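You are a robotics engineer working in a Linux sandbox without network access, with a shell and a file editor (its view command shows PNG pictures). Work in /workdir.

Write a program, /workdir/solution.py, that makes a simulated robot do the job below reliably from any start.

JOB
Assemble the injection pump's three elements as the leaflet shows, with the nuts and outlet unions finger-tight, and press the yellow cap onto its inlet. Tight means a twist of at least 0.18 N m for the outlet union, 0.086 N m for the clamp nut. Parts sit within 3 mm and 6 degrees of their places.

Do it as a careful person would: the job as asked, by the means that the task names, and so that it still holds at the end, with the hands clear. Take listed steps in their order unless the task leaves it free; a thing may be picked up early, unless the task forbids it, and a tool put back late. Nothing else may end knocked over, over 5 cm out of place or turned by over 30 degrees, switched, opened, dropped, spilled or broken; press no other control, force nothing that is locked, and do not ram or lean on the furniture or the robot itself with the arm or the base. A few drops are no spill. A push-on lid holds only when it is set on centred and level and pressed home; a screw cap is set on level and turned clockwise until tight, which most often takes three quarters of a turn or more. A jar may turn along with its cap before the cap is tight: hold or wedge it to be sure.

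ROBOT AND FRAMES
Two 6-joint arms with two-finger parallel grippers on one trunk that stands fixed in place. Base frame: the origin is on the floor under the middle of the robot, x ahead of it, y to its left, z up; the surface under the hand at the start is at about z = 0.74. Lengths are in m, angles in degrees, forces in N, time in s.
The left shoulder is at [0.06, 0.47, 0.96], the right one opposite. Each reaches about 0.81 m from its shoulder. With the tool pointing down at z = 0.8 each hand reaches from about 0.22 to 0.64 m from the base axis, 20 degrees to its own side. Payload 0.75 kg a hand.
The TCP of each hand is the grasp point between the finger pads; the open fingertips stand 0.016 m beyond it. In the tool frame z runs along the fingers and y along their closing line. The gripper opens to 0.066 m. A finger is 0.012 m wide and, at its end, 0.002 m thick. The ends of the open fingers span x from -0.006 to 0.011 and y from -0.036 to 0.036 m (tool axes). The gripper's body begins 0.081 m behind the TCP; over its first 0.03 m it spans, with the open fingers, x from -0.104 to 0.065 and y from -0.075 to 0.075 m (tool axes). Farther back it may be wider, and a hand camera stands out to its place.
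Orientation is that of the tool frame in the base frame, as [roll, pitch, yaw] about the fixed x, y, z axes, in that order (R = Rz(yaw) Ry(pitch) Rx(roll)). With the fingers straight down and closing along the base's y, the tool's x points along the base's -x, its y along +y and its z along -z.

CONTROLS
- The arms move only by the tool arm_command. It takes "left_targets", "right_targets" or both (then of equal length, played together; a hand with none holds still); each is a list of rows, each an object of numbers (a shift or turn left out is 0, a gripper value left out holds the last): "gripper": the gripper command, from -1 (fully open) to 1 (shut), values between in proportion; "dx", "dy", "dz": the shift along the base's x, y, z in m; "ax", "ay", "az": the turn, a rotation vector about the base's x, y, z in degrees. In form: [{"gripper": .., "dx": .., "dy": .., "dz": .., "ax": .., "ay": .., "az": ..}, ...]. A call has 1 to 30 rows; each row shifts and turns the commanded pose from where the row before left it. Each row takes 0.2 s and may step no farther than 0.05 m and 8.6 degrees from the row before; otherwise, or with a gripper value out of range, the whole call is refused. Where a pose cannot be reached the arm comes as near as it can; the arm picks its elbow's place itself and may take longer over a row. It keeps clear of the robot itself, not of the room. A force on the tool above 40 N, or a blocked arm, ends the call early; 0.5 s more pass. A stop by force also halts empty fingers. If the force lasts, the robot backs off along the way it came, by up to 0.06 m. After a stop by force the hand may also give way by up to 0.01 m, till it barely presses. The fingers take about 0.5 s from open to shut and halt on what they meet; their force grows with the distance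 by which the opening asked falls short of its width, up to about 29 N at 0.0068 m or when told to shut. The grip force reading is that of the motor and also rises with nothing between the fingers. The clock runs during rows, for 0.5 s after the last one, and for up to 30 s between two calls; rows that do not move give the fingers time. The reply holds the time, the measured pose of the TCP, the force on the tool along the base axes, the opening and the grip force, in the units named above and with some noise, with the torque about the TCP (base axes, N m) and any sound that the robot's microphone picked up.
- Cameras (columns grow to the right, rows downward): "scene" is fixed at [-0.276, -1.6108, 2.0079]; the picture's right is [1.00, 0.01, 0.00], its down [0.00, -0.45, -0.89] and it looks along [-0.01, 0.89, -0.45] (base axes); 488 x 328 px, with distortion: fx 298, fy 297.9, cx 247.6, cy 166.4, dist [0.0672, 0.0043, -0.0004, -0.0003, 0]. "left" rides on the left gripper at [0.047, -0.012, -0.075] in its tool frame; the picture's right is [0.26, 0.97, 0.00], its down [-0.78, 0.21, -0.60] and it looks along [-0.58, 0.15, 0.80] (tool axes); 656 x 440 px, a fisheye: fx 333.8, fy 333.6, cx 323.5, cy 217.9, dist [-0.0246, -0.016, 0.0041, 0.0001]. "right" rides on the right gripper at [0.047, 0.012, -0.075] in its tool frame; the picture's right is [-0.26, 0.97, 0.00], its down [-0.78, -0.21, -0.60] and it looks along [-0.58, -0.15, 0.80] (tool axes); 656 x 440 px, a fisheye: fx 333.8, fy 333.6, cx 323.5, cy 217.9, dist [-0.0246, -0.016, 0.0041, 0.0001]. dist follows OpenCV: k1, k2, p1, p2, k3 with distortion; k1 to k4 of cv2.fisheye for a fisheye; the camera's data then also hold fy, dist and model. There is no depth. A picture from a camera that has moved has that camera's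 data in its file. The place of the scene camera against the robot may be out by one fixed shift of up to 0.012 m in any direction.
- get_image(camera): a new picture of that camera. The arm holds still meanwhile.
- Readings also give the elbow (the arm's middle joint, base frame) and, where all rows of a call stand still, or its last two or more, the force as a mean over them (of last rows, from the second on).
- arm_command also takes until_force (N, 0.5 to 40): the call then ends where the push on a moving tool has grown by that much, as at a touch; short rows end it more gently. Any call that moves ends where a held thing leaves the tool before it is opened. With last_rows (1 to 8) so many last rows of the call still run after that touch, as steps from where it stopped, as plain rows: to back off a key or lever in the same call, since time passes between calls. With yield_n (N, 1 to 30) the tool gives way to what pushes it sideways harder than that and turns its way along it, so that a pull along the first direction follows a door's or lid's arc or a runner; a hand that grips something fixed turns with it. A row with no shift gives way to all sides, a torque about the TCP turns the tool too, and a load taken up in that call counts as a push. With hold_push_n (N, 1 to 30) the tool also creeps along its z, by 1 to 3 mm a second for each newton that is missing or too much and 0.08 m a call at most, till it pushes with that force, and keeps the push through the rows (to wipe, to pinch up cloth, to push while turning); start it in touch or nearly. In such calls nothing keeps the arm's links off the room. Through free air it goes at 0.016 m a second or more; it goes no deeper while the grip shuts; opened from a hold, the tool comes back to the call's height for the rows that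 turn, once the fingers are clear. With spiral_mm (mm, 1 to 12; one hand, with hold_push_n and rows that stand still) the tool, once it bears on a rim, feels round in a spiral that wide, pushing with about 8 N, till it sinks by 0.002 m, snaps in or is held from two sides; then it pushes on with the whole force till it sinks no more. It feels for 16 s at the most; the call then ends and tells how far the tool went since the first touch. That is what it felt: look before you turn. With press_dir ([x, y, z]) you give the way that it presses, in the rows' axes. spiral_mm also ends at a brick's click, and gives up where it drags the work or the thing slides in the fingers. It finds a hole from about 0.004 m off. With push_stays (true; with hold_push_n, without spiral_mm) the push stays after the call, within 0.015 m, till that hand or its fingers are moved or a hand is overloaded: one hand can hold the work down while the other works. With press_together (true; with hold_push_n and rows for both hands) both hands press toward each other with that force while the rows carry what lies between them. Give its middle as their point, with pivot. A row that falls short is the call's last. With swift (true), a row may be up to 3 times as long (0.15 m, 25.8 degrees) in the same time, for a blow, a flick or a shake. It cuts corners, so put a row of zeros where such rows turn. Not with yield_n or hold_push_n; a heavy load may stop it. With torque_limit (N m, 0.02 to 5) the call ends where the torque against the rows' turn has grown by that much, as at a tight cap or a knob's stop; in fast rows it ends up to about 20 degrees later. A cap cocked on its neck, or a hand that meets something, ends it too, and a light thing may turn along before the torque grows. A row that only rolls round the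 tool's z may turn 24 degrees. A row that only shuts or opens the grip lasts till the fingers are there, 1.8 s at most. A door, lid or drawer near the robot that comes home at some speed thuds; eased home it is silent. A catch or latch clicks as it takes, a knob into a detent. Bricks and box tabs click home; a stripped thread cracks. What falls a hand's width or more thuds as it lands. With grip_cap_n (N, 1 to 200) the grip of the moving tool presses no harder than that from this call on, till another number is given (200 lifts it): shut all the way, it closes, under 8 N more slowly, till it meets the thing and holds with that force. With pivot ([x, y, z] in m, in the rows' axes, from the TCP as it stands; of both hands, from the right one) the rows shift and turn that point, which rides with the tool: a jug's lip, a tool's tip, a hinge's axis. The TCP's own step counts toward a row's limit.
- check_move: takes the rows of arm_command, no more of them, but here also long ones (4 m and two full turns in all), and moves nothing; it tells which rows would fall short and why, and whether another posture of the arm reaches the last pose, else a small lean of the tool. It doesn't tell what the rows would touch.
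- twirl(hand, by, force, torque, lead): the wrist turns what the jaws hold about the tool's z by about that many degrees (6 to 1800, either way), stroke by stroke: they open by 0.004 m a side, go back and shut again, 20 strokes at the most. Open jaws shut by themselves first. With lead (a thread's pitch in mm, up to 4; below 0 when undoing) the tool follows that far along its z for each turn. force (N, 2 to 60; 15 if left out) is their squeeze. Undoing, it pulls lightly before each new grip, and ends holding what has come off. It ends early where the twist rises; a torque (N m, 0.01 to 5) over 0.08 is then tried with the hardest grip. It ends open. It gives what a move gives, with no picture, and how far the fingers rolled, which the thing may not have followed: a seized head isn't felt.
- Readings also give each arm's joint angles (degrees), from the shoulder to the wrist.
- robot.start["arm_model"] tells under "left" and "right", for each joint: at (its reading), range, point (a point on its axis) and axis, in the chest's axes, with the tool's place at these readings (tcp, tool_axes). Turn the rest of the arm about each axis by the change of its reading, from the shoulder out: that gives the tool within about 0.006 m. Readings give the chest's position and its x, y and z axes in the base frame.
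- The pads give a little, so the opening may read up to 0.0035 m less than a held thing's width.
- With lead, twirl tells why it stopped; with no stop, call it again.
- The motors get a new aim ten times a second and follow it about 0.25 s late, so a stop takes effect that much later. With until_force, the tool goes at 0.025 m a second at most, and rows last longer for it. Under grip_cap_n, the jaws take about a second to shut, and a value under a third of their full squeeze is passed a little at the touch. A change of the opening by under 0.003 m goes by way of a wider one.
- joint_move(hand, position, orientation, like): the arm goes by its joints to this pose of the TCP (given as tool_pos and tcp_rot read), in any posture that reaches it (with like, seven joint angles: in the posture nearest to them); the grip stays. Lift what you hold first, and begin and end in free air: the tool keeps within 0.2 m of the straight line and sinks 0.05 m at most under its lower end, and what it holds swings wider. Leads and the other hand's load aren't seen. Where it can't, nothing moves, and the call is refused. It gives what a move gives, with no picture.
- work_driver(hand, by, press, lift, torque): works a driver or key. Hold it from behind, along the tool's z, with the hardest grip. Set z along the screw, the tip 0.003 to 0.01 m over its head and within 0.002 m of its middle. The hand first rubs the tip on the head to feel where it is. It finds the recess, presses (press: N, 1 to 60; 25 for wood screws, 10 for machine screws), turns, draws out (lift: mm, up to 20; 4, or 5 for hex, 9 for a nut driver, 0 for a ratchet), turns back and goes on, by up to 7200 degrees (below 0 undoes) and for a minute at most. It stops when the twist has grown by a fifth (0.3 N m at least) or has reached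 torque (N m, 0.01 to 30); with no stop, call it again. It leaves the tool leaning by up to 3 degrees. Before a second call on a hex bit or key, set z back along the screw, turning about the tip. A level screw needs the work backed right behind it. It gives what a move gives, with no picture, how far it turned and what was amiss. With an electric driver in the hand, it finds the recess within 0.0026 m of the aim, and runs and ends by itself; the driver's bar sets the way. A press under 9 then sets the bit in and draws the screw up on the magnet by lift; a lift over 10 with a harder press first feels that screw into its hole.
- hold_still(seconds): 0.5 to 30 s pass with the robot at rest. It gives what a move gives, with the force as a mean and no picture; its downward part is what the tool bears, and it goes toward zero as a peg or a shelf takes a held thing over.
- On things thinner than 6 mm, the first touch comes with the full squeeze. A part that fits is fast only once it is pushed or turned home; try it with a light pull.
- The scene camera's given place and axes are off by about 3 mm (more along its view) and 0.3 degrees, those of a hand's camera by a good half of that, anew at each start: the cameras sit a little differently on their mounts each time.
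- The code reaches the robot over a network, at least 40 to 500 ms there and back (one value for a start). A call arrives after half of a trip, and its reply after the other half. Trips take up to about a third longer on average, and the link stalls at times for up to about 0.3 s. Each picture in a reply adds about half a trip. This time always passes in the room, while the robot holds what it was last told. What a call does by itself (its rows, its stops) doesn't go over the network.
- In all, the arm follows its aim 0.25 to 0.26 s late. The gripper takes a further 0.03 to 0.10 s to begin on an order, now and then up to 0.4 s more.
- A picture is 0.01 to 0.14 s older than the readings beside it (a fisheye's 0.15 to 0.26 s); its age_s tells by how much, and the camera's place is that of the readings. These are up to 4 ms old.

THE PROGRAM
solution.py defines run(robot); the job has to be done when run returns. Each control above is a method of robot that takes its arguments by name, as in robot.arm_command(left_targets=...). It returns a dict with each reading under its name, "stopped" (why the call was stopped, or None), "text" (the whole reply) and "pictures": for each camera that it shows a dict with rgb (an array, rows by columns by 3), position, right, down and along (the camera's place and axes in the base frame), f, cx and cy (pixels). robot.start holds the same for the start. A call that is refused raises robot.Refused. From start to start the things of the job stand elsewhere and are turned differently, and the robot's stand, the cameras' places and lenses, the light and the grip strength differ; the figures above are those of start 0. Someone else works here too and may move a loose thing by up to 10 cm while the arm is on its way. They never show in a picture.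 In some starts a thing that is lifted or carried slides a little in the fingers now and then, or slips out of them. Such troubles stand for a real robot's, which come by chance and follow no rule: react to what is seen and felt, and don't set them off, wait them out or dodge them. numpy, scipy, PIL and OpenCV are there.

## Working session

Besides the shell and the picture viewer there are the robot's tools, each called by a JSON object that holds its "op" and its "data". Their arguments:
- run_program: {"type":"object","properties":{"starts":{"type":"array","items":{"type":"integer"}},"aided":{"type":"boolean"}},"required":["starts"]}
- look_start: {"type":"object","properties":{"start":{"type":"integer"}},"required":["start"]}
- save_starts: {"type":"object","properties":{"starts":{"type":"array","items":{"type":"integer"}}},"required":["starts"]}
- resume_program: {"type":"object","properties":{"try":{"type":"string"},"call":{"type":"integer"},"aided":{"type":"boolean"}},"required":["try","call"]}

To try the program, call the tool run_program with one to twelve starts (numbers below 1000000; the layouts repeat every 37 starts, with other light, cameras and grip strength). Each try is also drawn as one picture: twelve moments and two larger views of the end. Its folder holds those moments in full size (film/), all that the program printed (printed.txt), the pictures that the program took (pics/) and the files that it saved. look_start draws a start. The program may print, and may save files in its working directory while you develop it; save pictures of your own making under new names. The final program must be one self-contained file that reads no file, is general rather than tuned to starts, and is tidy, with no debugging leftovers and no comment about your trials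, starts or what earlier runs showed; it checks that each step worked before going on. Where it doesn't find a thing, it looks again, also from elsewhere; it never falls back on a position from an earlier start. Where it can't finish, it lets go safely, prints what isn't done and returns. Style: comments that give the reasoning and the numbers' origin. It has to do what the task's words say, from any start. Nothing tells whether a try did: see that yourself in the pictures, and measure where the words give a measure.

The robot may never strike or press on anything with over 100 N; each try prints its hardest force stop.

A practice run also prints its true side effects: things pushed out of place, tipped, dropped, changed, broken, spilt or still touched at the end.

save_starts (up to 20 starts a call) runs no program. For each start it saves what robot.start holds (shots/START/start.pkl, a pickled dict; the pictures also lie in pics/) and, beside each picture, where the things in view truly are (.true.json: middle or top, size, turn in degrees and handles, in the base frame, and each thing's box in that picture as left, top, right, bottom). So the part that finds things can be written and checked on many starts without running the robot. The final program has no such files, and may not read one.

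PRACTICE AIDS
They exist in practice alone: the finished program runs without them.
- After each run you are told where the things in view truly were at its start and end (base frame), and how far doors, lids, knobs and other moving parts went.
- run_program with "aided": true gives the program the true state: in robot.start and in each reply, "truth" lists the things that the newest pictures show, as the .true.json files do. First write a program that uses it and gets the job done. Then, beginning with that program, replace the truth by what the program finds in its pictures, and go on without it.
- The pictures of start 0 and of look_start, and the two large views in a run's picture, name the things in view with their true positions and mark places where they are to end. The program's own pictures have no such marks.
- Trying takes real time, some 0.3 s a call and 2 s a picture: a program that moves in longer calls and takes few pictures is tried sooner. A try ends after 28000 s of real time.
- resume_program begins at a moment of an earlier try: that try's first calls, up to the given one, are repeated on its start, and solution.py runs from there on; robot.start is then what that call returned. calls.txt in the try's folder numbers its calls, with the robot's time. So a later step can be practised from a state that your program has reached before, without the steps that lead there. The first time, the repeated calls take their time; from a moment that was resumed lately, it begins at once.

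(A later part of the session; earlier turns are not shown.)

```bash
cd /workdir; cat src/10_kin.py src/20_shape.py src/22_view.py
```

```text
import functools
import itertools

import cv2
import numpy as np
from scipy.spatial.transform import Rotation

MM = 0.001
DEG = np.pi / 180
UP = np.array([0.0, 0.0, 1.0])
HANDS = ('left', 'right')


# ---------------------------------------------------------------- poses and kinematics

def rot_x(a):
    c, s = np.cos(a), np.sin(a)
    return np.array([[1, 0, 0], [0, c, -s], [0, s, c]])


def rot_y(a):
    c, s = np.cos(a), np.sin(a)
    return np.array([[c, 0, s], [0, 1, 0], [-s, 0, c]])


def rot_z(a):
    c, s = np.cos(a), np.sin(a)
    return np.array([[c, -s, 0], [s, c, 0], [0, 0, 1]])


def turn(vector):
    return cv2.Rodrigues(np.array(vector, float))[0]


def turn_of(matrix):
    return Rotation.from_matrix(matrix).as_rotvec()


def pose(place=(0, 0, 0), axes=np.eye(3)):
    out = np.eye(4)
    out[:3, :3], out[:3, 3] = axes, place
    return out


def inverse(p):
    return pose(-p[:3, :3].T @ p[:3, 3], p[:3, :3].T)


def apply(p, points):
    return np.asarray(points) @ p[:3, :3].T + p[:3, 3]


def nudge(p, twist):
    """The pose shifted by twist[:3] and turned about its own origin by twist[3:] (outer axes)."""
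    return pose(p[:3, 3] + twist[:3], turn(twist[3:]) @ p[:3, :3])


def gap(p, ref):
    """The twist that nudges ref into p."""
    return np.r_[p[:3, 3] - ref[:3, 3], turn_of(p[:3, :3] @ ref[:3, :3].T)]


def lifted(p, height):
    return pose(p[:3, 3] + height * UP, p[:3, :3])


def yaw_of(p):
    return np.arctan2(p[1, 0] - p[0, 1], p[0, 0] + p[1, 1])


def wrap(angle, period=2 * np.pi):
    return (angle + period / 2) % period - period / 2


def eased(count):
    """Shares of a way, up to 1, that begin and end slowly."""
    share = np.arange(1, count + 1) / count
    return share ** 2 * (3 - 2 * share)


def leaning(heading, lean):
    """Tool axes that lean from straight down toward a heading, with the camera underneath."""
    return rot_z(heading) @ rot_y(np.pi - lean)


# Link sizes as robot.start["arm_model"] gives them. The arms mirror each other.
MIRROR = {'left': -1.0, 'right': 1.0}
SHOULDER = {'left': np.array([0.06, 0.47, 0.96]), 'right': np.array([0.06, -0.47, 0.96])}
UPPER_ARM = np.array([0.06, 0.0, 0.3])
FOREARM = 0.3
WRIST_TO_TCP = 0.1997


def chain(hand, q):
    """Tool pose, elbow and wrist centre for six joint angles."""
    m = MIRROR[hand]
    upper = rot_z(m * q[0]) @ rot_y(q[1])
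    fore = upper @ rot_y(q[2])
    elbow = SHOULDER[hand] + upper @ UPPER_ARM
    wrist = elbow + FOREARM * fore[:, 2]
    axes = fore @ rot_z(m * q[3]) @ rot_y(q[4]) @ rot_z(m * q[5])
    return pose(wrist + WRIST_TO_TCP * axes[:, 2], axes), elbow, wrist


def forward(hand, q):
    return chain(hand, q)[0]


def jacobian(hand, q):
    here = forward(hand, q)
    return np.array([gap(forward(hand, q + d), here) for d in np.eye(6) * 1e-5]).T / 1e-5


def backward(hand, tool):
    """Joint angles for a tool pose (elbow up, wrist bent down), or None beyond reach."""
    m = MIRROR[hand]
    w = tool[:3, 3] - WRIST_TO_TCP * tool[:3, 2] - SHOULDER[hand]
    upper, crank = np.linalg.norm(UPPER_ARM), np.arctan2(UPPER_ARM[0], UPPER_ARM[2])
    cosine = (w @ w - upper ** 2 - FOREARM ** 2) / (2 * upper * FOREARM)
    if abs(cosine) > 1:
        return None
    bend, waist = np.arccos(cosine), np.arctan2(w[1], w[0])
    shoulder = (np.arctan2(np.hypot(w[0], w[1]), w[2]) - crank
                - np.arctan2(FOREARM * np.sin(bend), upper + FOREARM * np.cos(bend)))
    r = (rot_z(waist) @ rot_y(shoulder + bend + crank)).T @ tool[:3, :3]
    return np.array([m * waist, shoulder, bend + crank, m * np.arctan2(r[1, 2], r[0, 2]),
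                     np.arccos(np.clip(r[2, 2], -1, 1)), m * np.arctan2(r[2, 1], -r[2, 0])])


def bearing(hand, point):
    """Heading from a shoulder to a point."""
    d = np.asarray(point) - SHOULDER[hand]
    return np.arctan2(d[1], d[0])


def refine_joints(hand, coarse, tool):
    """Joint angles that explain a tool pose read to 0.1 mm, from angles read to 0.1 degree."""
    weight = np.repeat([1 / (0.1 * MM), 1 / (0.06 * DEG)], 3)
    system = np.vstack([jacobian(hand, coarse) * weight[:, None], np.eye(6) / (0.06 * DEG)])
    miss = gap(tool, forward(hand, coarse))
    return coarse + np.linalg.lstsq(system, np.r_[miss * weight, np.zeros(6)], rcond=None)[0]


def read_joints(reply, hand):
    axes = Rotation.from_euler('xyz', reply[hand + '_tcp_rot'], degrees=True).as_matrix()
    coarse = np.radians(np.delete(reply[hand + '_joint angles'], 2))    # the third entry is a dummy
    return refine_joints(hand, coarse, pose(reply[hand + '_tool_pos'], axes))


def read_camera(picture):
    axes = np.array([picture['right'], picture['down'], picture['along']]).T
    return pose(picture['position'], Rotation.from_matrix(axes).as_matrix())



# ---------------------------------------------------------------- shapes and their visible edges

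def along_line(a, b, spacing):
    count = int(np.linalg.norm(b - a) / spacing + 0.7)
    return (a + np.outer(np.arange(count) + 0.5, b - a) / max(count, 1),
            np.tile((b - a) / np.linalg.norm(b - a), (count, 1)))


def along_ring(centre, radius, z, spacing):
    a = np.linspace(0, 2 * np.pi, max(8, int(2 * np.pi * radius / spacing)), endpoint=False)
    c, s = np.cos(a), np.sin(a)
    return np.c_[centre[0] + radius * c, centre[1] + radius * s, z + 0 * a], np.c_[-s, c, 0 * a]


class Prism:
    """An upright round or convex prism, perhaps with round holes. Built in mm, kept in m."""

    def __init__(self, low, high, diameter=None, corners=None, at=(0, 0), holes=(), rims=(True, True), sides=True):
        self.low, self.high, self.at = low * MM, high * MM, np.array(at, float) * MM
        self.radius = None if diameter is None else diameter * MM / 2
        self.corners = None if corners is None else np.array(corners, float) * MM + self.at
        self.holes = [(np.array([x, y]) * MM + self.at, d * MM / 2) for x, y, d in holes]
        self.rims, self.sides = rims, sides     # which of its edges show clearly in pictures
        self.extent = self.radius or np.linalg.norm(self.corners - self.at, axis=1).max()
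        if corners is not None:
            self.runs = np.roll(self.corners, -1, 0) - self.corners
            self.normals = self.runs[:, ::-1] * [1, -1] / np.linalg.norm(self.runs, axis=1)[:, None]
            self.levels = (self.normals * self.corners).sum(1)

    def moved(self, placed, plain=False):
        """A copy for another frame, in which this one's stands upright. A plain copy is only in the way."""
        def flat(points):
            return np.asarray(points) @ placed[:2, :2].T / MM

        return Prism((self.low + placed[2, 3]) / MM, (self.high + placed[2, 3]) / MM,
                     self.radius and 2 * self.radius / MM, None if self.radius else flat(self.corners - self.at),
                     flat(self.at) + placed[:2, 3] / MM,
                     [(*flat(centre - self.at), 2 * radius / MM) for centre, radius in self.holes],
                     (False, False) if plain else self.rims, self.sides and not plain)

    def edges(self, eye, spacing):
        """Points and tangents along its rims, creases and outline as seen from eye."""
        out = []
        for z in itertools.compress((self.low, self.high), self.rims):
            if self.radius:
                out.append(along_ring(self.at, self.radius, z, spacing))
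            else:
                out += [along_line(np.r_[c, z], np.r_[c + run, z], spacing) for c, run in zip(self.corners, self.runs)]
            out += [along_ring(centre, radius, z, spacing) for centre, radius in self.holes]
        uprights = []
        if self.sides and self.radius:
            d = eye[:2] - self.at
            if np.linalg.norm(d) > self.radius:
                swing = np.arccos(self.radius / np.linalg.norm(d))
                uprights = [self.at + self.radius * np.array([np.cos(a), np.sin(a)])
                            for a in np.arctan2(d[1], d[0]) + np.array([swing, -swing])]
        elif self.sides:
            facing = self.normals @ eye[:2] > self.levels
            sharp = (self.normals * np.roll(self.normals, 1, 0)).sum(1) < np.cos(40 * DEG)
            uprights = self.corners[(facing != np.roll(facing, 1)) | (facing & sharp)]
        return out + [along_line(np.r_[foot, self.low], np.r_[foot, self.high], spacing) for foot in uprights]

    def hides(self, points, eye, skin=0.15 * MM):
        """Whether it lies between each point and the eye; the skin keeps its own edges in sight."""
        ray = eye - points + 1e-12

        def within(centre, radius):
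            d = points[:, :2] - centre
            a, b = (ray[:, :2] ** 2).sum(1), (d * ray[:, :2]).sum(1)
            root = np.sqrt(np.maximum(b * b - a * ((d * d).sum(1) - radius ** 2), 0))
            return (-b - root) / a, (-b + root) / a

        ends = (np.array([[self.low + skin], [self.high - skin]]) - points[:, 2]) / ray[:, 2]
        enter, leave = np.maximum(ends.min(0), 0), np.minimum(ends.max(0), 1)
        if self.radius:
            first, last = within(self.at, self.radius - skin)
        else:
            rate = ray[:, :2] @ self.normals.T + 1e-15
            cross = (self.levels - skin - points[:, :2] @ self.normals.T) / rate
            first, last = np.where(rate < 0, cross, -9).max(1), np.where(rate > 0, cross, 9).min(1)
        enter, leave = np.maximum(enter, first), np.minimum(leave, last)
        hidden = enter < leave
        for centre, radius in self.holes:
            first, last = within(centre, radius + skin)
            hidden &= (enter < first) | (leave > last)
        return hidden

    def distance(self, points):
        """About how far each point lies outside it (holes left aside)."""
        if self.radius:
            aside = np.linalg.norm(points[..., :2] - self.at, axis=-1) - self.radius
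        else:
            aside = (points[..., :2] @ self.normals.T - self.levels).max(-1)
        beyond = np.maximum(self.low - points[..., 2], points[..., 2] - self.high)
        return np.hypot(np.maximum(aside, 0), np.maximum(beyond, 0)) + np.minimum(np.maximum(aside, beyond), 0)


class Mark:
    """A line drawn on a shape, through corners given in mm. It hides nothing."""

    def __init__(self, corners):
        self.corners = np.array(corners, float) * MM

    def edges(self, eye, spacing):
        return [along_line(a, b, spacing) for a, b in zip(self.corners, self.corners[1:])]

    def hides(self, points, eye):
        return np.zeros(len(points), bool)

    def distance(self, points):
        return np.full(points.shape[:-1], np.inf)


def oblong(length, width, radius=0):
    """Corners, anticlockwise, of a rectangle with rounded corners."""
    steps = np.linspace(0, np.pi / 2, 5 if radius else 1)
    return [(sx * (length / 2 - radius) + radius * np.cos(a + k * np.pi / 2),
             sy * (width / 2 - radius) + radius * np.sin(a + k * np.pi / 2))
            for k, (sx, sy) in enumerate([(1, 1), (-1, 1), (-1, -1), (1, -1)]) for a in steps]


def hexagon(across_flats):
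    return [across_flats / np.sqrt(3) * np.array([np.cos(a), np.sin(a)]) for a in np.arange(6) * np.pi / 3]


def hidden_by(prisms, placed, points, eye):
    back = inverse(placed)
    points, eye = apply(back, points), apply(back, eye)
    hidden = np.zeros(len(points), bool)
    for prism in prisms:
        hidden |= prism.hides(points, eye)
    return hidden


def visible_edges(prisms, eye, spacing):
    """Edge points and tangents, in the shape's own frame, that the shape itself leaves in sight."""
    pieces = [piece for prism in prisms for piece in prism.edges(eye, spacing)]
    points, tangents = (np.vstack(column) for column in zip(*pieces))
    seen = ~hidden_by(prisms, np.eye(4), points, eye)
    return points[seen], tangents[seen]


def lozenge(middle, end, reach):
    """Outline round a middle circle and two smaller ones at x = +-reach (diameters)."""
    flank = np.arccos((middle - end) / 2 / reach)
    half = [(reach + end / 2 * np.cos(a), end / 2 * np.sin(a)) for a in np.linspace(-flank, flank, 9)]
    half += [(middle / 2 * np.cos(a), middle / 2 * np.sin(a)) for a in np.linspace(flank, np.pi - flank, 5)]
    return np.vstack([half, -np.array(half)])


# ---------------------------------------------------------------- pictures

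class View:
    """A fisheye picture with the camera's pose and the pixels that show the scene."""

    def __init__(self, picture, camera):
        self.picture, self.camera = picture, camera
        self.rgb = picture['rgb'].astype(np.float32)
        self.focal = np.array([picture['f'], picture['fy']])
        self.centre = np.array([picture['cx'], picture['cy']])
        self.bend = np.r_[picture['dist'][::-1], 1.0]
        self.smooth = cv2.GaussianBlur(self.rgb, (0, 0), 0.6)
        self.uncover()

    def uncover(self):
        rows, columns = np.indices(self.rgb.shape[:2])
        # The lens circle darkens the corners from about 335 px off the middle.
        self.clear = (np.hypot(columns - self.centre[0], rows - self.centre[1]) < 335).astype(np.uint8)
        self.clear[:3] = self.clear[-3:] = self.clear[:, :3] = self.clear[:, -3:] = 0

    def pixels(self, local):
        """Pixels of points given in the camera's frame."""
        off = np.hypot(local[..., 0], local[..., 1]) + 1e-12
        angle = np.minimum(np.arctan2(off, local[..., 2]), 1.6)
        return local[..., :2] * (angle * np.polyval(self.bend, angle ** 2) / off)[..., None] * self.focal + self.centre

    def project(self, points):
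        return self.pixels(apply(inverse(self.camera), points))

    def rays(self, pixels):
        flat = (np.asarray(pixels) - self.centre) / self.focal
        off = np.linalg.norm(flat, axis=-1) + 1e-12
        angle = off
        for _ in range(6):
            angle = off / np.polyval(self.bend, angle ** 2)
        local = np.concatenate([flat * (np.sin(angle) / off)[..., None], np.cos(angle)[..., None]], -1)
        return local @ self.camera[:3, :3].T

    def on_level(self, pixels, height):
        rays, eye = self.rays(pixels), self.camera[:3, 3]
        return eye + rays * ((height - eye[2]) / np.minimum(rays[..., 2], -1e-3))[..., None]

    @staticmethod
    def sample(image, pixels, how=cv2.INTER_LINEAR):
        flat = np.asarray(pixels, np.float32).reshape(-1, 2)
        padded = np.zeros((-(-max(len(flat), 1) // 512) * 512, 2), np.float32)
        padded[:len(flat)] = flat
        values = cv2.remap(image, padded.reshape(-1, 512, 2), None, how)
        return values.reshape(len(padded), -1)[:len(flat)].reshape(np.shape(pixels)[:-1] + image.shape[2:])

    def shows(self, pixels):
        return self.sample(self.clear, pixels, cv2.INTER_NEAREST) > 0

    def table_colour(self):
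        """The commonest colour where the picture looks down on the table's level."""
        pixels = np.mgrid[0:self.rgb.shape[1]:12, 0:self.rgb.shape[0]:12].reshape(2, -1).T
        pixels = pixels[self.shows(pixels) & (self.rays(pixels)[:, 2] < -0.45)]
        colours = self.sample(self.smooth, pixels)
        coolness = np.log((colours[:, 2] + 8) / (colours[:, 0] + 8))
        return np.median(colours[coolness >= np.median(coolness)], 0)

    def normals(self, points, tangents):
        pixels = self.project(points)
        along = self.project(points + 0.1 * MM * tangents) - pixels
        along /= np.linalg.norm(along, axis=-1, keepdims=True) + 1e-12
        return pixels, along[..., ::-1] * [1, -1]

    def steps(self, pixels, normals, reach, keep=3):
        """The strongest colour steps across each edge point: offset (px), contrast and brighter side."""
        across = np.arange(-reach - 1.5, reach + 1.6, 0.5)
        spots = (pixels[:, None, None] + across[:, None, None] * normals[:, None, None]
                 + np.array([-1.0, 0.0, 1.0])[:, None] * (normals[:, ::-1] * [1, -1])[:, None, None])
        profile = self.sample(self.smooth, spots, cv2.INTER_CUBIC).mean(2)
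        change = profile[:, 2:] - profile[:, :-2]
        size = np.linalg.norm(change, axis=-1) / np.sqrt(3)
        left, middle, right = size[:, :-2], size[:, 1:-1], size[:, 2:]
        peak = np.where((middle >= left) & (middle > right) & self.shows(spots[:, 2:-2, 1]), middle, 0)
        fine = across[2:-2] + 0.25 * (left - right) / np.minimum(left - 2 * middle + right, -1e-6)
        best = np.argsort(-peak, axis=1)[:, :keep]
        return [np.take_along_axis(a, best, 1) for a in (fine, peak, np.sign(change.sum(-1))[:, 1:-1])]
```

```bash
cd /workdir; cat src/24_fit.py src/26_models.py
```

```text
    def cover(self, points, margin):
        """Blank out the convex body spanned by these points (camera frame), and margin px round it."""
        mix = np.linspace(0, 1, 9)[:, None, None, None]
        chords = (mix * points[:, None] + (1 - mix) * points[None]).reshape(9, -1, 3)
        chords[..., 2] = np.maximum(chords[..., 2], 1 * MM)
        hull = cv2.convexHull(np.round(self.pixels(chords.reshape(-1, 3))).astype(np.int32))
        cv2.fillConvexPoly(self.clear, hull, 0)
        cv2.polylines(self.clear, [hull], True, 0, 2 * margin + 1)


def edge_rows(view, prisms, placed, others=()):
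    """Edge points that the view should show: world points, pixels and picture normals."""
    eye = view.camera[:3, 3]
    spacing = 3.0 * np.linalg.norm(eye - placed[:3, 3]) / view.focal[0]
    points, tangents = visible_edges(prisms, apply(inverse(placed), eye), spacing)
    points, tangents = apply(placed, points), tangents @ placed[:3, :3].T
    pixels, normals = view.normals(points, tangents)
    seen = view.shows(pixels)
    for their_prisms, their_pose in others:
        seen[seen] = ~hidden_by(their_prisms, their_pose, points[seen], eye)
    return points[seen], pixels[seen], normals[seen]


def pixel_rates(view, points, normals, origin):
    """How far each edge point moves across its edge (px) per twist of the body about origin."""
    pixels = view.project(points)
    slope = np.stack([((view.project(points + d) - pixels) * normals).sum(1) for d in np.eye(3) * 1e-5], 1) / 1e-5
    return np.hstack([slope, np.cross(points - origin, slope)])


def firmness(contrast):
    """Trust in a colour step, 0 to 1: grain makes steps of up to about 3 grey levels per pixel."""
    return contrast ** 2 / (contrast ** 2 + 6.0 ** 2)


class Fit:
    """A body's pose refined until its edges lie on colour steps in one or more views."""

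    def __init__(self, views, prisms, start, prior, others=(), reaches=(5, 3, 2, 2), centre=None):
        """prior is the information (inverse covariance) of the twist away from centre (or start)."""
        self.pose, self.match, self.count, self.information = start, 0.0, 0, np.zeros((6, 6))
        centre = start if centre is None else centre
        bleed = 0.0     # bright sides bleed over dark ones by a part of a pixel
        for reach in reaches:
            found = []
            for view in views:
                points, pixels, normals = edge_rows(view, prisms, self.pose, others)
                if len(points):
                    found.append([pixel_rates(view, points, normals, self.pose[:3, 3]),
                                  *view.steps(pixels, normals, reach)])
            if not found:
                return
            rates, offsets, contrast, side = (np.vstack(column) for column in zip(*found))
            trust, away, step = firmness(contrast), gap(self.pose, centre), np.zeros(6)
            for spread in np.geomspace(0.6 * reach, max(0.55, 0.2 * reach), 6):
                misses = offsets + bleed * side - (rates @ step)[:, None]
                weights = trust / (1 + (misses / spread) ** 2) ** 2
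                best = np.arange(len(rates)), weights.argmax(1)
                rows = np.c_[rates, -side[best]]
                # Errors along one edge go together, so a point counts for less than its own scatter.
                normal = rows.T @ (rows * weights[best][:, None]) / 1.0 ** 2
                pull = rows.T @ (weights[best] * offsets[best]) / 1.0 ** 2
                normal[6, 6] += 1 / 0.3 ** 2
                whole = normal.copy()
                whole[:6, :6] += prior
                pull[:6] -= prior @ away
                *step, bleed = np.linalg.solve(whole, pull)
                step = np.array(step)
            self.pose = nudge(self.pose, step)
        self.information = normal[:6, :6] - np.outer(normal[:6, 6], normal[6, :6]) / normal[6, 6]
        self.count = len(rates)
        self.match = float((trust * np.exp(-0.5 * (misses / 0.8) ** 2)).max(1).mean())

    def sure(self, match, count):
        return self.match >= match and self.count >= count


def firm(shift, tilt, spin=None):
    """Information of a pose known to these standard errors; shift may be one per axis."""
    return np.diag(1 / np.r_[np.ones(3) * shift, tilt, tilt, tilt if spin is None else spin] ** 2)


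def about(information, axes, lever):
    """Information given in these axes about a point at lever from a body's origin, restated for Fit."""
    move = np.kron(np.eye(2), axes.T)
    move[:3, 3:] = axes.T @ np.cross(np.eye(3), lever).T
    return move.T @ information @ move



# ---------------------------------------------------------------- the gripper, the pump and its parts

FULL_OPENING = 66 * MM
PAD = np.array([3.5, 0, 13]) * MM       # the middle of the fingertips, where they pinch
TABLE = 0.74


def finger_edges(width):
    """The two long edges and the end of each finger's inner face, in the tool frame."""
    edges = [[(9.2, 3.8, 12.3), (13.9, 13.8, -10.9)], [(-3.4, 0.4, 11.4), (-20.5, 5.1, -36.3)],
             [(1.4, -0.1, 16.4), (6.1, 0, 16.7)]]
    return [Mark((np.array(edge) + [0, width / MM / 2, 0]) * [1, side, 1]) for edge in edges for side in (-1, 1)]


def finger_hulls(width):
    """Convex pieces of both fingers in the tool frame, as the hand cameras show them."""
    blade = [(x, y, 14.7) for x in (-1.2, 8.7) for y in (0.3, 1.6)]
    blade += [(18.5, 5.5, -33), (18.5, 24.5, -33), (-22, 6.5, -42), (-22, 27, -42)]
    blade += [(x, y, -58) for x in (-27, 18) for y in (8.2, 27)]
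    knuckle = [(16.5 + 10 * np.cos(a), y, -48 + 10 * np.sin(a)) for a in np.arange(12) * np.pi / 6 for y in (7, 28)]
    root = list(itertools.product((-22, 20), (8.5, 29), (-56, -82)))
    return [(np.array(piece) * MM + [0, width / 2, 0]) * [1, side, 1]
            for piece in (blade, knuckle, root) for side in (-1, 1)]


@functools.lru_cache
def gripper_points(opening):
    """Points all over the gripper's edges in the tool frame, to test for room."""
    boxes = [((-22, 22), (-75, 75), (-103, -78)),       # rail
             ((35, 66), (-28, 28), (-105, -72)),        # hand camera, on either hand
             ((-125, -40), (-25, 25), (-145, -92)),     # housing on the other side
             ((-42, 25), (-30, 30), (-200, -103))]      # wrist
    hulls = finger_hulls(opening) + [np.array(list(itertools.product(*box))) * MM for box in boxes]
    points = np.vstack([np.linspace(a, b, int(np.linalg.norm(b - a) / (7 * MM)) + 2)
                        for hull in hulls for a, b in itertools.combinations(hull, 2)])
    cells = points / np.where(points[:, 2:] > -25 * MM, 3 * MM, 12 * MM)
    return points[np.unique(np.round(cells), axis=0, return_index=True)[1]]


# The pump's frame lies in the middle of its top face, with y along the row of elements.
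ELEMENTS = (-50, 0, 50)
STUDS = (-90, 90)
PUMP_HEIGHT = 124 * MM
PLAIN = dict(rims=(False, False), sides=False)     # in the way, but with no sharp edges to go by
INLET = (-58, 72)
PUMP_BODY = [Prism(-124, -118, corners=oblong(156, 306), at=(0, -17.5), **PLAIN),
             Prism(-116, -8, corners=oblong(70, 208), **PLAIN),
             Prism(-116, -42, corners=oblong(86, 208), **PLAIN),
             Prism(-116, -4, corners=oblong(90, 58), at=(0, -133), **PLAIN),
             Prism(-95, -55, corners=oblong(50, 40), at=(-60, -22), **PLAIN),
             Prism(-95, -50, corners=oblong(40, 40), at=(0, 124), **PLAIN)]
PUMP = [Prism(-20, 0, corners=oblong(63.1, 204.3, 5.3), holes=[(0, y, 25) for y in ELEMENTS],
              rims=(False, True), sides=False),
        *[Prism(0, 7.7, 17.7, at=(0, y)) for y in STUDS],
        *[Prism(7.7, 27.2, 7.6, at=(0, y)) for y in STUDS],
        *[Prism(0, 6, 5.8, at=(x, y), rims=(False, False)) for x in (-21, 21) for y in ELEMENTS],
        Mark([(-35.4, y, z) for y, z in ((47.5, -8.4), (-91.2, -8.4), (-91.2, -36.9), (47.5, -36.9), (47.5, -8.4))]),
        Mark([(-35.4, y, z) for y, z in ((13.1, -13.3), (-57.1, -13.3), (-57.1, -33.3), (13.1, -33.3), (13.1, -13.3))]),
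        Prism(-3, -2, 11.5, at=INLET, holes=[(0, 0, 5.5)], rims=(False, True), sides=False),
        Prism(-16.4, -3, 13.8, at=INLET, rims=(False, False)),
        Prism(-22, -16.4, corners=np.fliplr(hexagon(18.8))[::-1], at=INLET),
        Prism(-50, -22, 26, at=INLET, **PLAIN),
        *PUMP_BODY]

class Kind:
    """A kind of part: its shape, how it stands and how it is gripped. Given in mm, kept in m."""

    def __init__(self, name, count, shape, rest, grip, width, look, mass=0.02, period=0, holder=(), sign=None):
        self.name, self.count, self.shape, self.holder = name, count, shape, list(holder)
        self.mass = mass
        self.sign = sign or shape + self.holder     # what to look for while its turn is unknown
        self.rest = rest * MM           # height of its foot above the table
        self.grip = grip * MM           # height above its foot at which the pads hold it
        self.width = width * MM         # and its width there
        self.look = np.array(look)      # ranges of its warmth and brightness, see Scan.tint
        self.period = period * DEG      # the turn after which it looks the same; 0 if round
        self.height = max(prism.high for prism in shape)
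        self.radius = max(prism.extent for prism in shape)
        self.points = np.vstack([points for prism in shape for points, _ in prism.edges(UP + [1, 0, 0], 6 * MM)]
                                + [along_ring((0, 0), shape[0].radius or MM, 0, 6 * MM)[0]])


TOP, LOW, BARE = dict(rims=(False, True)), dict(rims=(True, False)), dict(rims=(False, False))
BARREL = Kind('barrel', 3, [Prism(0, 35, 22, **BARE),
                            Prism(35, 43, corners=lozenge(32, 15, 21), holes=[(x, 0, 6.8) for x in (-21, 21)]),
                            Prism(43, 60, 30, holes=[(0, 0, 22.4)], **TOP)],
              rest=6, grip=54, width=30, look=((-1, 1), (-3, -0.7)), mass=0.22, period=180,
              holder=[Prism(-6, 24, corners=oblong(45, 58), **PLAIN)],
              sign=[Prism(43, 60, 30, holes=[(0, 0, 22.4)], **TOP)])
PLATE = Kind('clamp plate', 1, [Prism(0, 6, corners=oblong(43.5, 203.5, 7.4),
                                      holes=[(0, y, 33.6) for y in ELEMENTS] + [(0, y, 11) for y in STUDS])],
             rest=16, grip=-1, width=44, look=((-1, 2), (-1, 1)), mass=0.3, period=180,
             holder=[Prism(-16, -1, corners=oblong(36, 160), **PLAIN)],
             sign=[Prism(0, 6, 60, holes=[(0, 0, 33.6)], **TOP)])
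NUT = Kind('clamp nut', 2, [Prism(0, 1.5, 18.8), Prism(1.5, 10.8, corners=hexagon(13.7), holes=[(0, 0, 8.75)])],
           rest=0, grip=10.5, width=13.5, look=((-0.2, 0.35), (-0.4, 0.5)), period=60)
SEAT = Kind('valve seat', 3, [Prism(0, 5.4, 21.75), Prism(5.4, 21.6, 14.7, holes=[(0, 0, 9.7)])],
            rest=0, grip=20, width=15, look=((-0.2, 0.35), (-0.4, 0.5)))
VALVE = Kind('delivery valve', 3, [Prism(0, 15, 7.1, **BARE), Prism(15, 21.1, 11.6), Prism(21.1, 26.8, 6, **TOP)],
             rest=6, grip=20.5, width=12, look=((-0.2, 0.55), (-0.1, 1)),
             holder=[Prism(-6, 10, corners=oblong(28, 36), **PLAIN)])
SPRING = Kind('delivery spring', 3, [Prism(0, 17, 11.3, holes=[(0, 0, 9.3)])], rest=6, grip=15.5, width=12,
              look=((-0.2, 0.9), (-2, -0.35)))
UNION = Kind('outlet union', 3, [Prism(0, 7.7, 21.5, **LOW), Prism(7.7, 29.7, corners=hexagon(25.9)),
                                 Prism(29.7, 42.3, 21.8), Prism(42.3, 57, 13.7, **BARE),
                                 Prism(57, 58, 11.6, holes=[(0, 0, 2.5)], sides=False, **TOP)],
             rest=0, grip=29, width=26, look=((0.45, 3), (-0.5, 1)), mass=0.14, period=60)
CAP = Kind('dust cap', 1, [Prism(0, 15.3, 19.9)], rest=0, grip=10, width=20, look=((0.45, 3), (0.05, 1)))
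# In the order of search: what is found easily is kept out of the search for the rest.
KINDS = (BARREL, UNION, PLATE, CAP, SEAT, NUT, SPRING, VALVE)
```

```bash
cd /workdir; cat src/30_arm.py src/40_calib.py
```

```text
# ---------------------------------------------------------------- one arm and its camera

# The joints are springs with friction: a joint rests up to BAND to either side of its command plus its
# sag, and creeps toward the middle. Measured with small steps; the load is that of these three masses.
MASSES = (0.8, 0.9, 0.35)       # kg at the elbow, the wrist and the TCP
SAG = np.array([0, 0.156, 0.104, 0, 0.6, 0]) * DEG      # per N m
BAND = np.array([0.13, 0.12, 0.28, 0.11, 0.12, 0.15]) * DEG
BAND_GROWTH = np.array([0, 0.084, 0, 0, 0, 0]) * DEG    # per N m


class Arm:
    """One arm: its readings, their calibration, and moves that make up for the joints' friction."""

    def __init__(self, robot, hand):
        self.robot, self.hand = robot, hand
        self.errors = np.zeros(15)      # joint offsets, shift of the shoulder, twist of the gripper
        self.note(robot.start)
        self.aim = None                 # commanded joint angles, while they are known
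        self.read_mount = inverse(forward(hand, self.q)) @ read_camera(robot.start['pictures'][hand])
        self.mount = self.read_mount    # the camera's true place on the gripper
        self.opening = FULL_OPENING     # as commanded
        self.trim = np.zeros(6)         # sag that the model misses in this posture, with this load
        self.held = None                # the part in the jaws, with its pose in the tool frame

    def note(self, reply):
        self.reply = reply
        self.q = read_joints(reply, self.hand)
        self.width = reply[self.hand + '_grip_width']

    def tool_at(self, q, errors):
        return pose(errors[6:9]) @ forward(self.hand, q + errors[:6]) @ nudge(np.eye(4), errors[9:])

    @property
    def tool(self):
        return self.tool_at(self.q, self.errors)

    def joints_for(self, tool):
        """The readings at which the tool truly has this pose, or None beyond reach."""
        q = backward(self.hand, pose(-self.errors[6:9]) @ tool @ inverse(nudge(np.eye(4), self.errors[9:])))
        return None if q is None else q - self.errors[:6]

    def statics(self, q):
        """Per joint, the sag and the half width of the friction band in this posture."""
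        def energy(angles):
            tool, elbow, wrist = chain(self.hand, angles)
            return 9.81 * (np.dot(MASSES, [elbow[2], wrist[2], tool[2, 3]]) + burden * apply(tool, centre)[2])

        burden, centre = (self.held.kind.mass, self.held.pose[:3, 3]) if self.held else (0, PAD)
        load = np.array([energy(q) - energy(q + d) for d in np.eye(6) * 1e-5]) / 1e-5
        return SAG * load + self.trim, BAND + BAND_GROWTH * np.abs(load)

    def look(self):
        # A picture is up to 0.26 s older than its readings, so the arm must have come to rest.
        self.rest()
        picture = self.robot.get_image(camera=self.hand)['pictures'][self.hand]
        # The arm may creep on after a move, and the picture's own data are the newest reading.
        self.q = refine_joints(self.hand, self.q, read_camera(picture) @ inverse(self.read_mount))
        view = View(picture, self.tool @ self.mount)
        view.q = self.q
        self.mask_fingers(view)
        return view

    def mask_fingers(self, view):
        view.uncover()
        for hull in finger_hulls(self.width):
            view.cover(apply(inverse(self.mount), hull), 3)

    def measure_mount(self, views):
        """Find the camera's true place from the open fingers, which stay sharp in a blend of pictures."""
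        blend = View(dict(views[0].picture, rgb=np.mean([view.rgb for view in views], 0)), self.read_mount)
        fits = [Fit([blend], finger_edges(FULL_OPENING), pose(shift), firm(2.5 * MM, 0.15 * DEG), centre=np.eye(4))
                for shift in itertools.product((-2.4 * MM, 0, 2.4 * MM), repeat=3)]
        best = max(fits, key=lambda fit: fit.match)
        self.mount = inverse(best.pose) @ self.read_mount
        for view in views:
            view.camera = self.tool_at(view.q, self.errors) @ self.mount
            self.mask_fingers(view)
        return best.match > 0.8

    def jump(self, aim):
        """Command joint angles outright. Rows only add to the last command, which no reading gives."""
        tool = forward(self.hand, aim)
        angles = Rotation.from_matrix(tool[:3, :3]).as_euler('xyz', degrees=True)
        self.aim = aim
        self.note(self.robot.joint_move(hand=self.hand, position=list(tool[:3, 3]), orientation=list(angles),
                                        like=list(np.insert(aim / DEG, 2, 0.0))))

    def sync(self):
        self.jump(self.q - self.statics(self.q)[0])

    def rest(self):
        """Put each command in the middle of its band, so that the arm stays where it is."""
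        self.sync()

    def play(self, aims, openings=None, **options):
        """Command these joint angles, one row each (split where a row would be too long)."""
        if self.aim is None:
            self.sync()
        rows, before = [], forward(self.hand, self.aim)
        for aim, opening in zip(aims, openings or [self.opening] * len(aims)):
            whole = gap(forward(self.hand, aim), before)
            parts = int(max(np.linalg.norm(whole[:3]) / 0.04, np.linalg.norm(whole[3:]) / ((20 if options.get("swift") else 8.5) * DEG))) + 1
            for q in np.linspace(self.aim, aim, parts + 1)[1:]:
                after = forward(self.hand, q)
                step = gap(after, before) * np.repeat([1, 1 / DEG], 3)
                rows.append(dict(zip(('dx', 'dy', 'dz', 'ax', 'ay', 'az'), map(float, step)),
                                 gripper=float(np.clip(1 - 2 * opening / FULL_OPENING, -1, 1))))
                before = after
            self.aim, self.opening = np.array(aim), opening
        for k in range(0, len(rows), 30):
            self.note(self.robot.arm_command(**{self.hand + '_targets': rows[k:k + 30]}, **options))
            if self.reply['stopped'] or any('out of reach' in key for key in self.reply):
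                self.aim = None
                return False
        return True

    def jaws(self, opening, **options):
        if self.aim is None:
            self.sync()
        self.play([self.aim], [opening], **options)

    def aims_for(self, path, slack=0.03 * DEG):
        """Commands for a run of joint angles: each joint's command leads it in the way it has to go."""
        aims, reached, way = [], self.q, np.zeros(6)
        for q in path:
            moving = np.abs(q - reached) > slack
            way, reached = np.where(moving, np.sign(q - reached), way), np.where(moving, q, reached)
            sag, band = self.statics(reached)
            aims.append(reached - sag + way * band)
        return aims

    def follow(self, path, **options):
        return self.play(self.aims_for(path), **options)

    def line(self, tool, step=10 * MM):
        """Joint angles along a straight line to a pose, easing in and out; None if out of reach."""
        here = self.tool
        whole = gap(tool, here)
        count = int(1.5 * max(np.linalg.norm(whole[:3]) / step, np.linalg.norm(whole[3:]) / (5 * DEG))) + 2
        path = [self.joints_for(nudge(here, share * whole)) for share in eased(count)]
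        return None if any(q is None for q in path) else path

    def steer(self, tool, point, tolerance):
        """Joint angles that bring a point of the tool to a pose nearby, moving as few joints as will do.

        The wrist's joints move the tool in finer steps than the others, at the price of a slight tilt."""
        here = self.tool @ pose(point)
        slope = np.array([gap(self.tool_at(self.q + d, self.errors) @ pose(point), here)
                          for d in np.eye(6) * 1e-5]).T / 1e-5 / tolerance[:, None]
        miss = gap(tool @ pose(point), here) / tolerance
        for joints in ([3, 4, 5], [0, 3, 4, 5], [1, 3, 4, 5], [2, 3, 4, 5], [0, 1, 3, 4, 5], [0, 2, 3, 4, 5]):
            step = np.zeros(6)
            step[joints] = np.linalg.lstsq(slope[:, joints], miss, rcond=None)[0]
            if np.abs(slope @ step - miss).max() < 0.6:
                return self.q + step
        return self.joints_for(tool)


# ---------------------------------------------------------------- finding the pump, and calibrating on it

def spot_pump(view, expected=None):
    """The pump in a picture from a camera that is only roughly calibrated, or None.

    On a map of the level of its top face, the bores are three dark discs in a bright row."""
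    cell, level = 2 * MM, TABLE + PUMP_HEIGHT
    offsets = np.arange(-150, 151) * cell
    grid = np.stack(np.broadcast_arrays(view.camera[0, 3] + offsets[:, None], view.camera[1, 3] + offsets, level), -1)
    pixels = view.project(grid)
    grey, shown = view.sample(view.smooth, pixels).mean(-1), view.shows(pixels).astype(np.float32)
    radius = np.hypot(*np.mgrid[-10:11, -10:11]) * cell

    def mean(low, high):
        kernel = np.float32((radius >= low) & (radius < high))
        return cv2.filter2D(grey * shown, -1, kernel) / (cv2.filter2D(shown, -1, kernel) + 0.05 * kernel.sum())

    darkness = (mean(15 * MM, 20 * MM) - mean(0, 10 * MM)) * shown
    guesses = []
    for yaw, scale in itertools.product(np.arange(0, 180, 4) * DEG, (0.92, 1.0, 1.08)):
        step = rot_z(yaw)[:2, 1] * ELEMENTS[2] * MM * scale / cell
        row = np.minimum.reduce([cv2.warpAffine(darkness, np.c_[np.eye(2), k * step[::-1]], darkness.shape)
                                 for k in (-1, 0, 1)])
        spot = np.unravel_index(row.argmax(), row.shape)
        # A row that looks longer than it is lies nearer to the camera.
        guesses.append((row[spot], view.camera[:3, 3] + (grid[spot] - view.camera[:3, 3]) / scale, yaw))
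    starts = [pose(place, rot_z(yaw + half)) for _, place, yaw in sorted(guesses, key=lambda guess: -guess[0])[:3]
              for half in (0, np.pi)]
    if expected is not None:
        # Closer than the bores are to each other, so that the row cannot be taken one bore off.
        starts = [start for start in starts if np.linalg.norm(gap(start, expected) / np.repeat([0.04, 0.4], 3)) < 1]
        starts.append(expected)
    fits = [Fit([view], PUMP, start, firm(10 * MM, 4 * DEG), reaches=(12, 8, 5, 3, 2, 2)) for start in starts]
    # The top face is symmetric; the name plate and the inlet add evidence for the right way round.
    best = max(fits, key=lambda fit: (fit.match - 0.35) * fit.count)
    return best if best.sure(0.55, 250) else None


class Calibration:
    """Both arms' errors and the pump's pose, solved together from all sightings of the pump."""

    # Standard errors of an arm: the task gives 2 to 6 degrees at the tool, most of it in the wrist.
    ARM = np.r_[[0.7 * DEG] * 3, [2.5 * DEG] * 3, [1.5 * MM] * 3, [0.7 * MM] * 3, [0.1 * DEG] * 3]
    # The pump stands level on the table, anywhere and turned any way.
    STAND = np.array([1, 1, 3 * MM, 0.05 * DEG, 0.05 * DEG, 1])

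    def __init__(self, arms):
        self.arms, self.sightings, self.pump = list(arms), [], None

    def add(self, arm, view, fit):
        seen = inverse(view.camera) @ fit.pose
        if self.pump is None:
            self.pump = pose([*fit.pose[:2, 3], TABLE + PUMP_HEIGHT], rot_z(yaw_of(fit.pose)))
        # The camera's pose is off by some 0.2 mm and 0.04 degrees that the errors do not explain.
        lever = np.eye(6)
        lever[:3, 3:] = np.cross(np.eye(3), fit.pose[:3, 3] - view.camera[:3, 3]).T
        spread = 2 * np.linalg.inv(fit.information + np.eye(6)) + lever @ np.linalg.inv(firm(0.2 * MM, 0.04 * DEG)) @ lever.T
        self.sightings.append([arm, view.q, seen, np.linalg.cholesky(np.linalg.inv(spread)).T, None])

    def solve(self, afresh=False):
        """Gauss-Newton steps that give less weight to sightings far from the rest."""
        spreads = np.r_[self.ARM, self.ARM, self.STAND]
        for _ in range(5):
            level = pose([*self.pump[:2, 3], TABLE + PUMP_HEIGHT], rot_z(yaw_of(self.pump)))
            rows = [np.diag(1 / spreads)]
            misses = [np.r_[self.arms[0].errors, self.arms[1].errors, gap(self.pump, level)] / spreads]
            for sighting in self.sightings:
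                arm, q, seen, whiten, slope = sighting
                here = arm.tool_at(q, arm.errors) @ arm.mount @ seen
                if afresh or slope is None:
                    slope = sighting[4] = np.array([gap(arm.tool_at(q, arm.errors + d) @ arm.mount @ seen, here)
                                                    for d in np.eye(15) * 1e-5]).T / 1e-5
                miss = whiten @ gap(here, self.pump)
                weight = (1 + miss @ miss / 12) ** -0.5
                row = np.zeros((6, 36))
                row[:, 15 * self.arms.index(arm):][:, :15], row[:, 30:] = slope, -np.eye(6)
                rows.append(weight * whiten @ row)
                misses.append(weight * miss)
            step = -np.linalg.lstsq(np.vstack(rows), np.concatenate(misses), rcond=None)[0]
            for arm, part in zip(self.arms, (step[:15], step[15:30])):
                arm.errors = arm.errors + part
            self.pump = nudge(self.pump, step[30:])
        self.misses = misses
```

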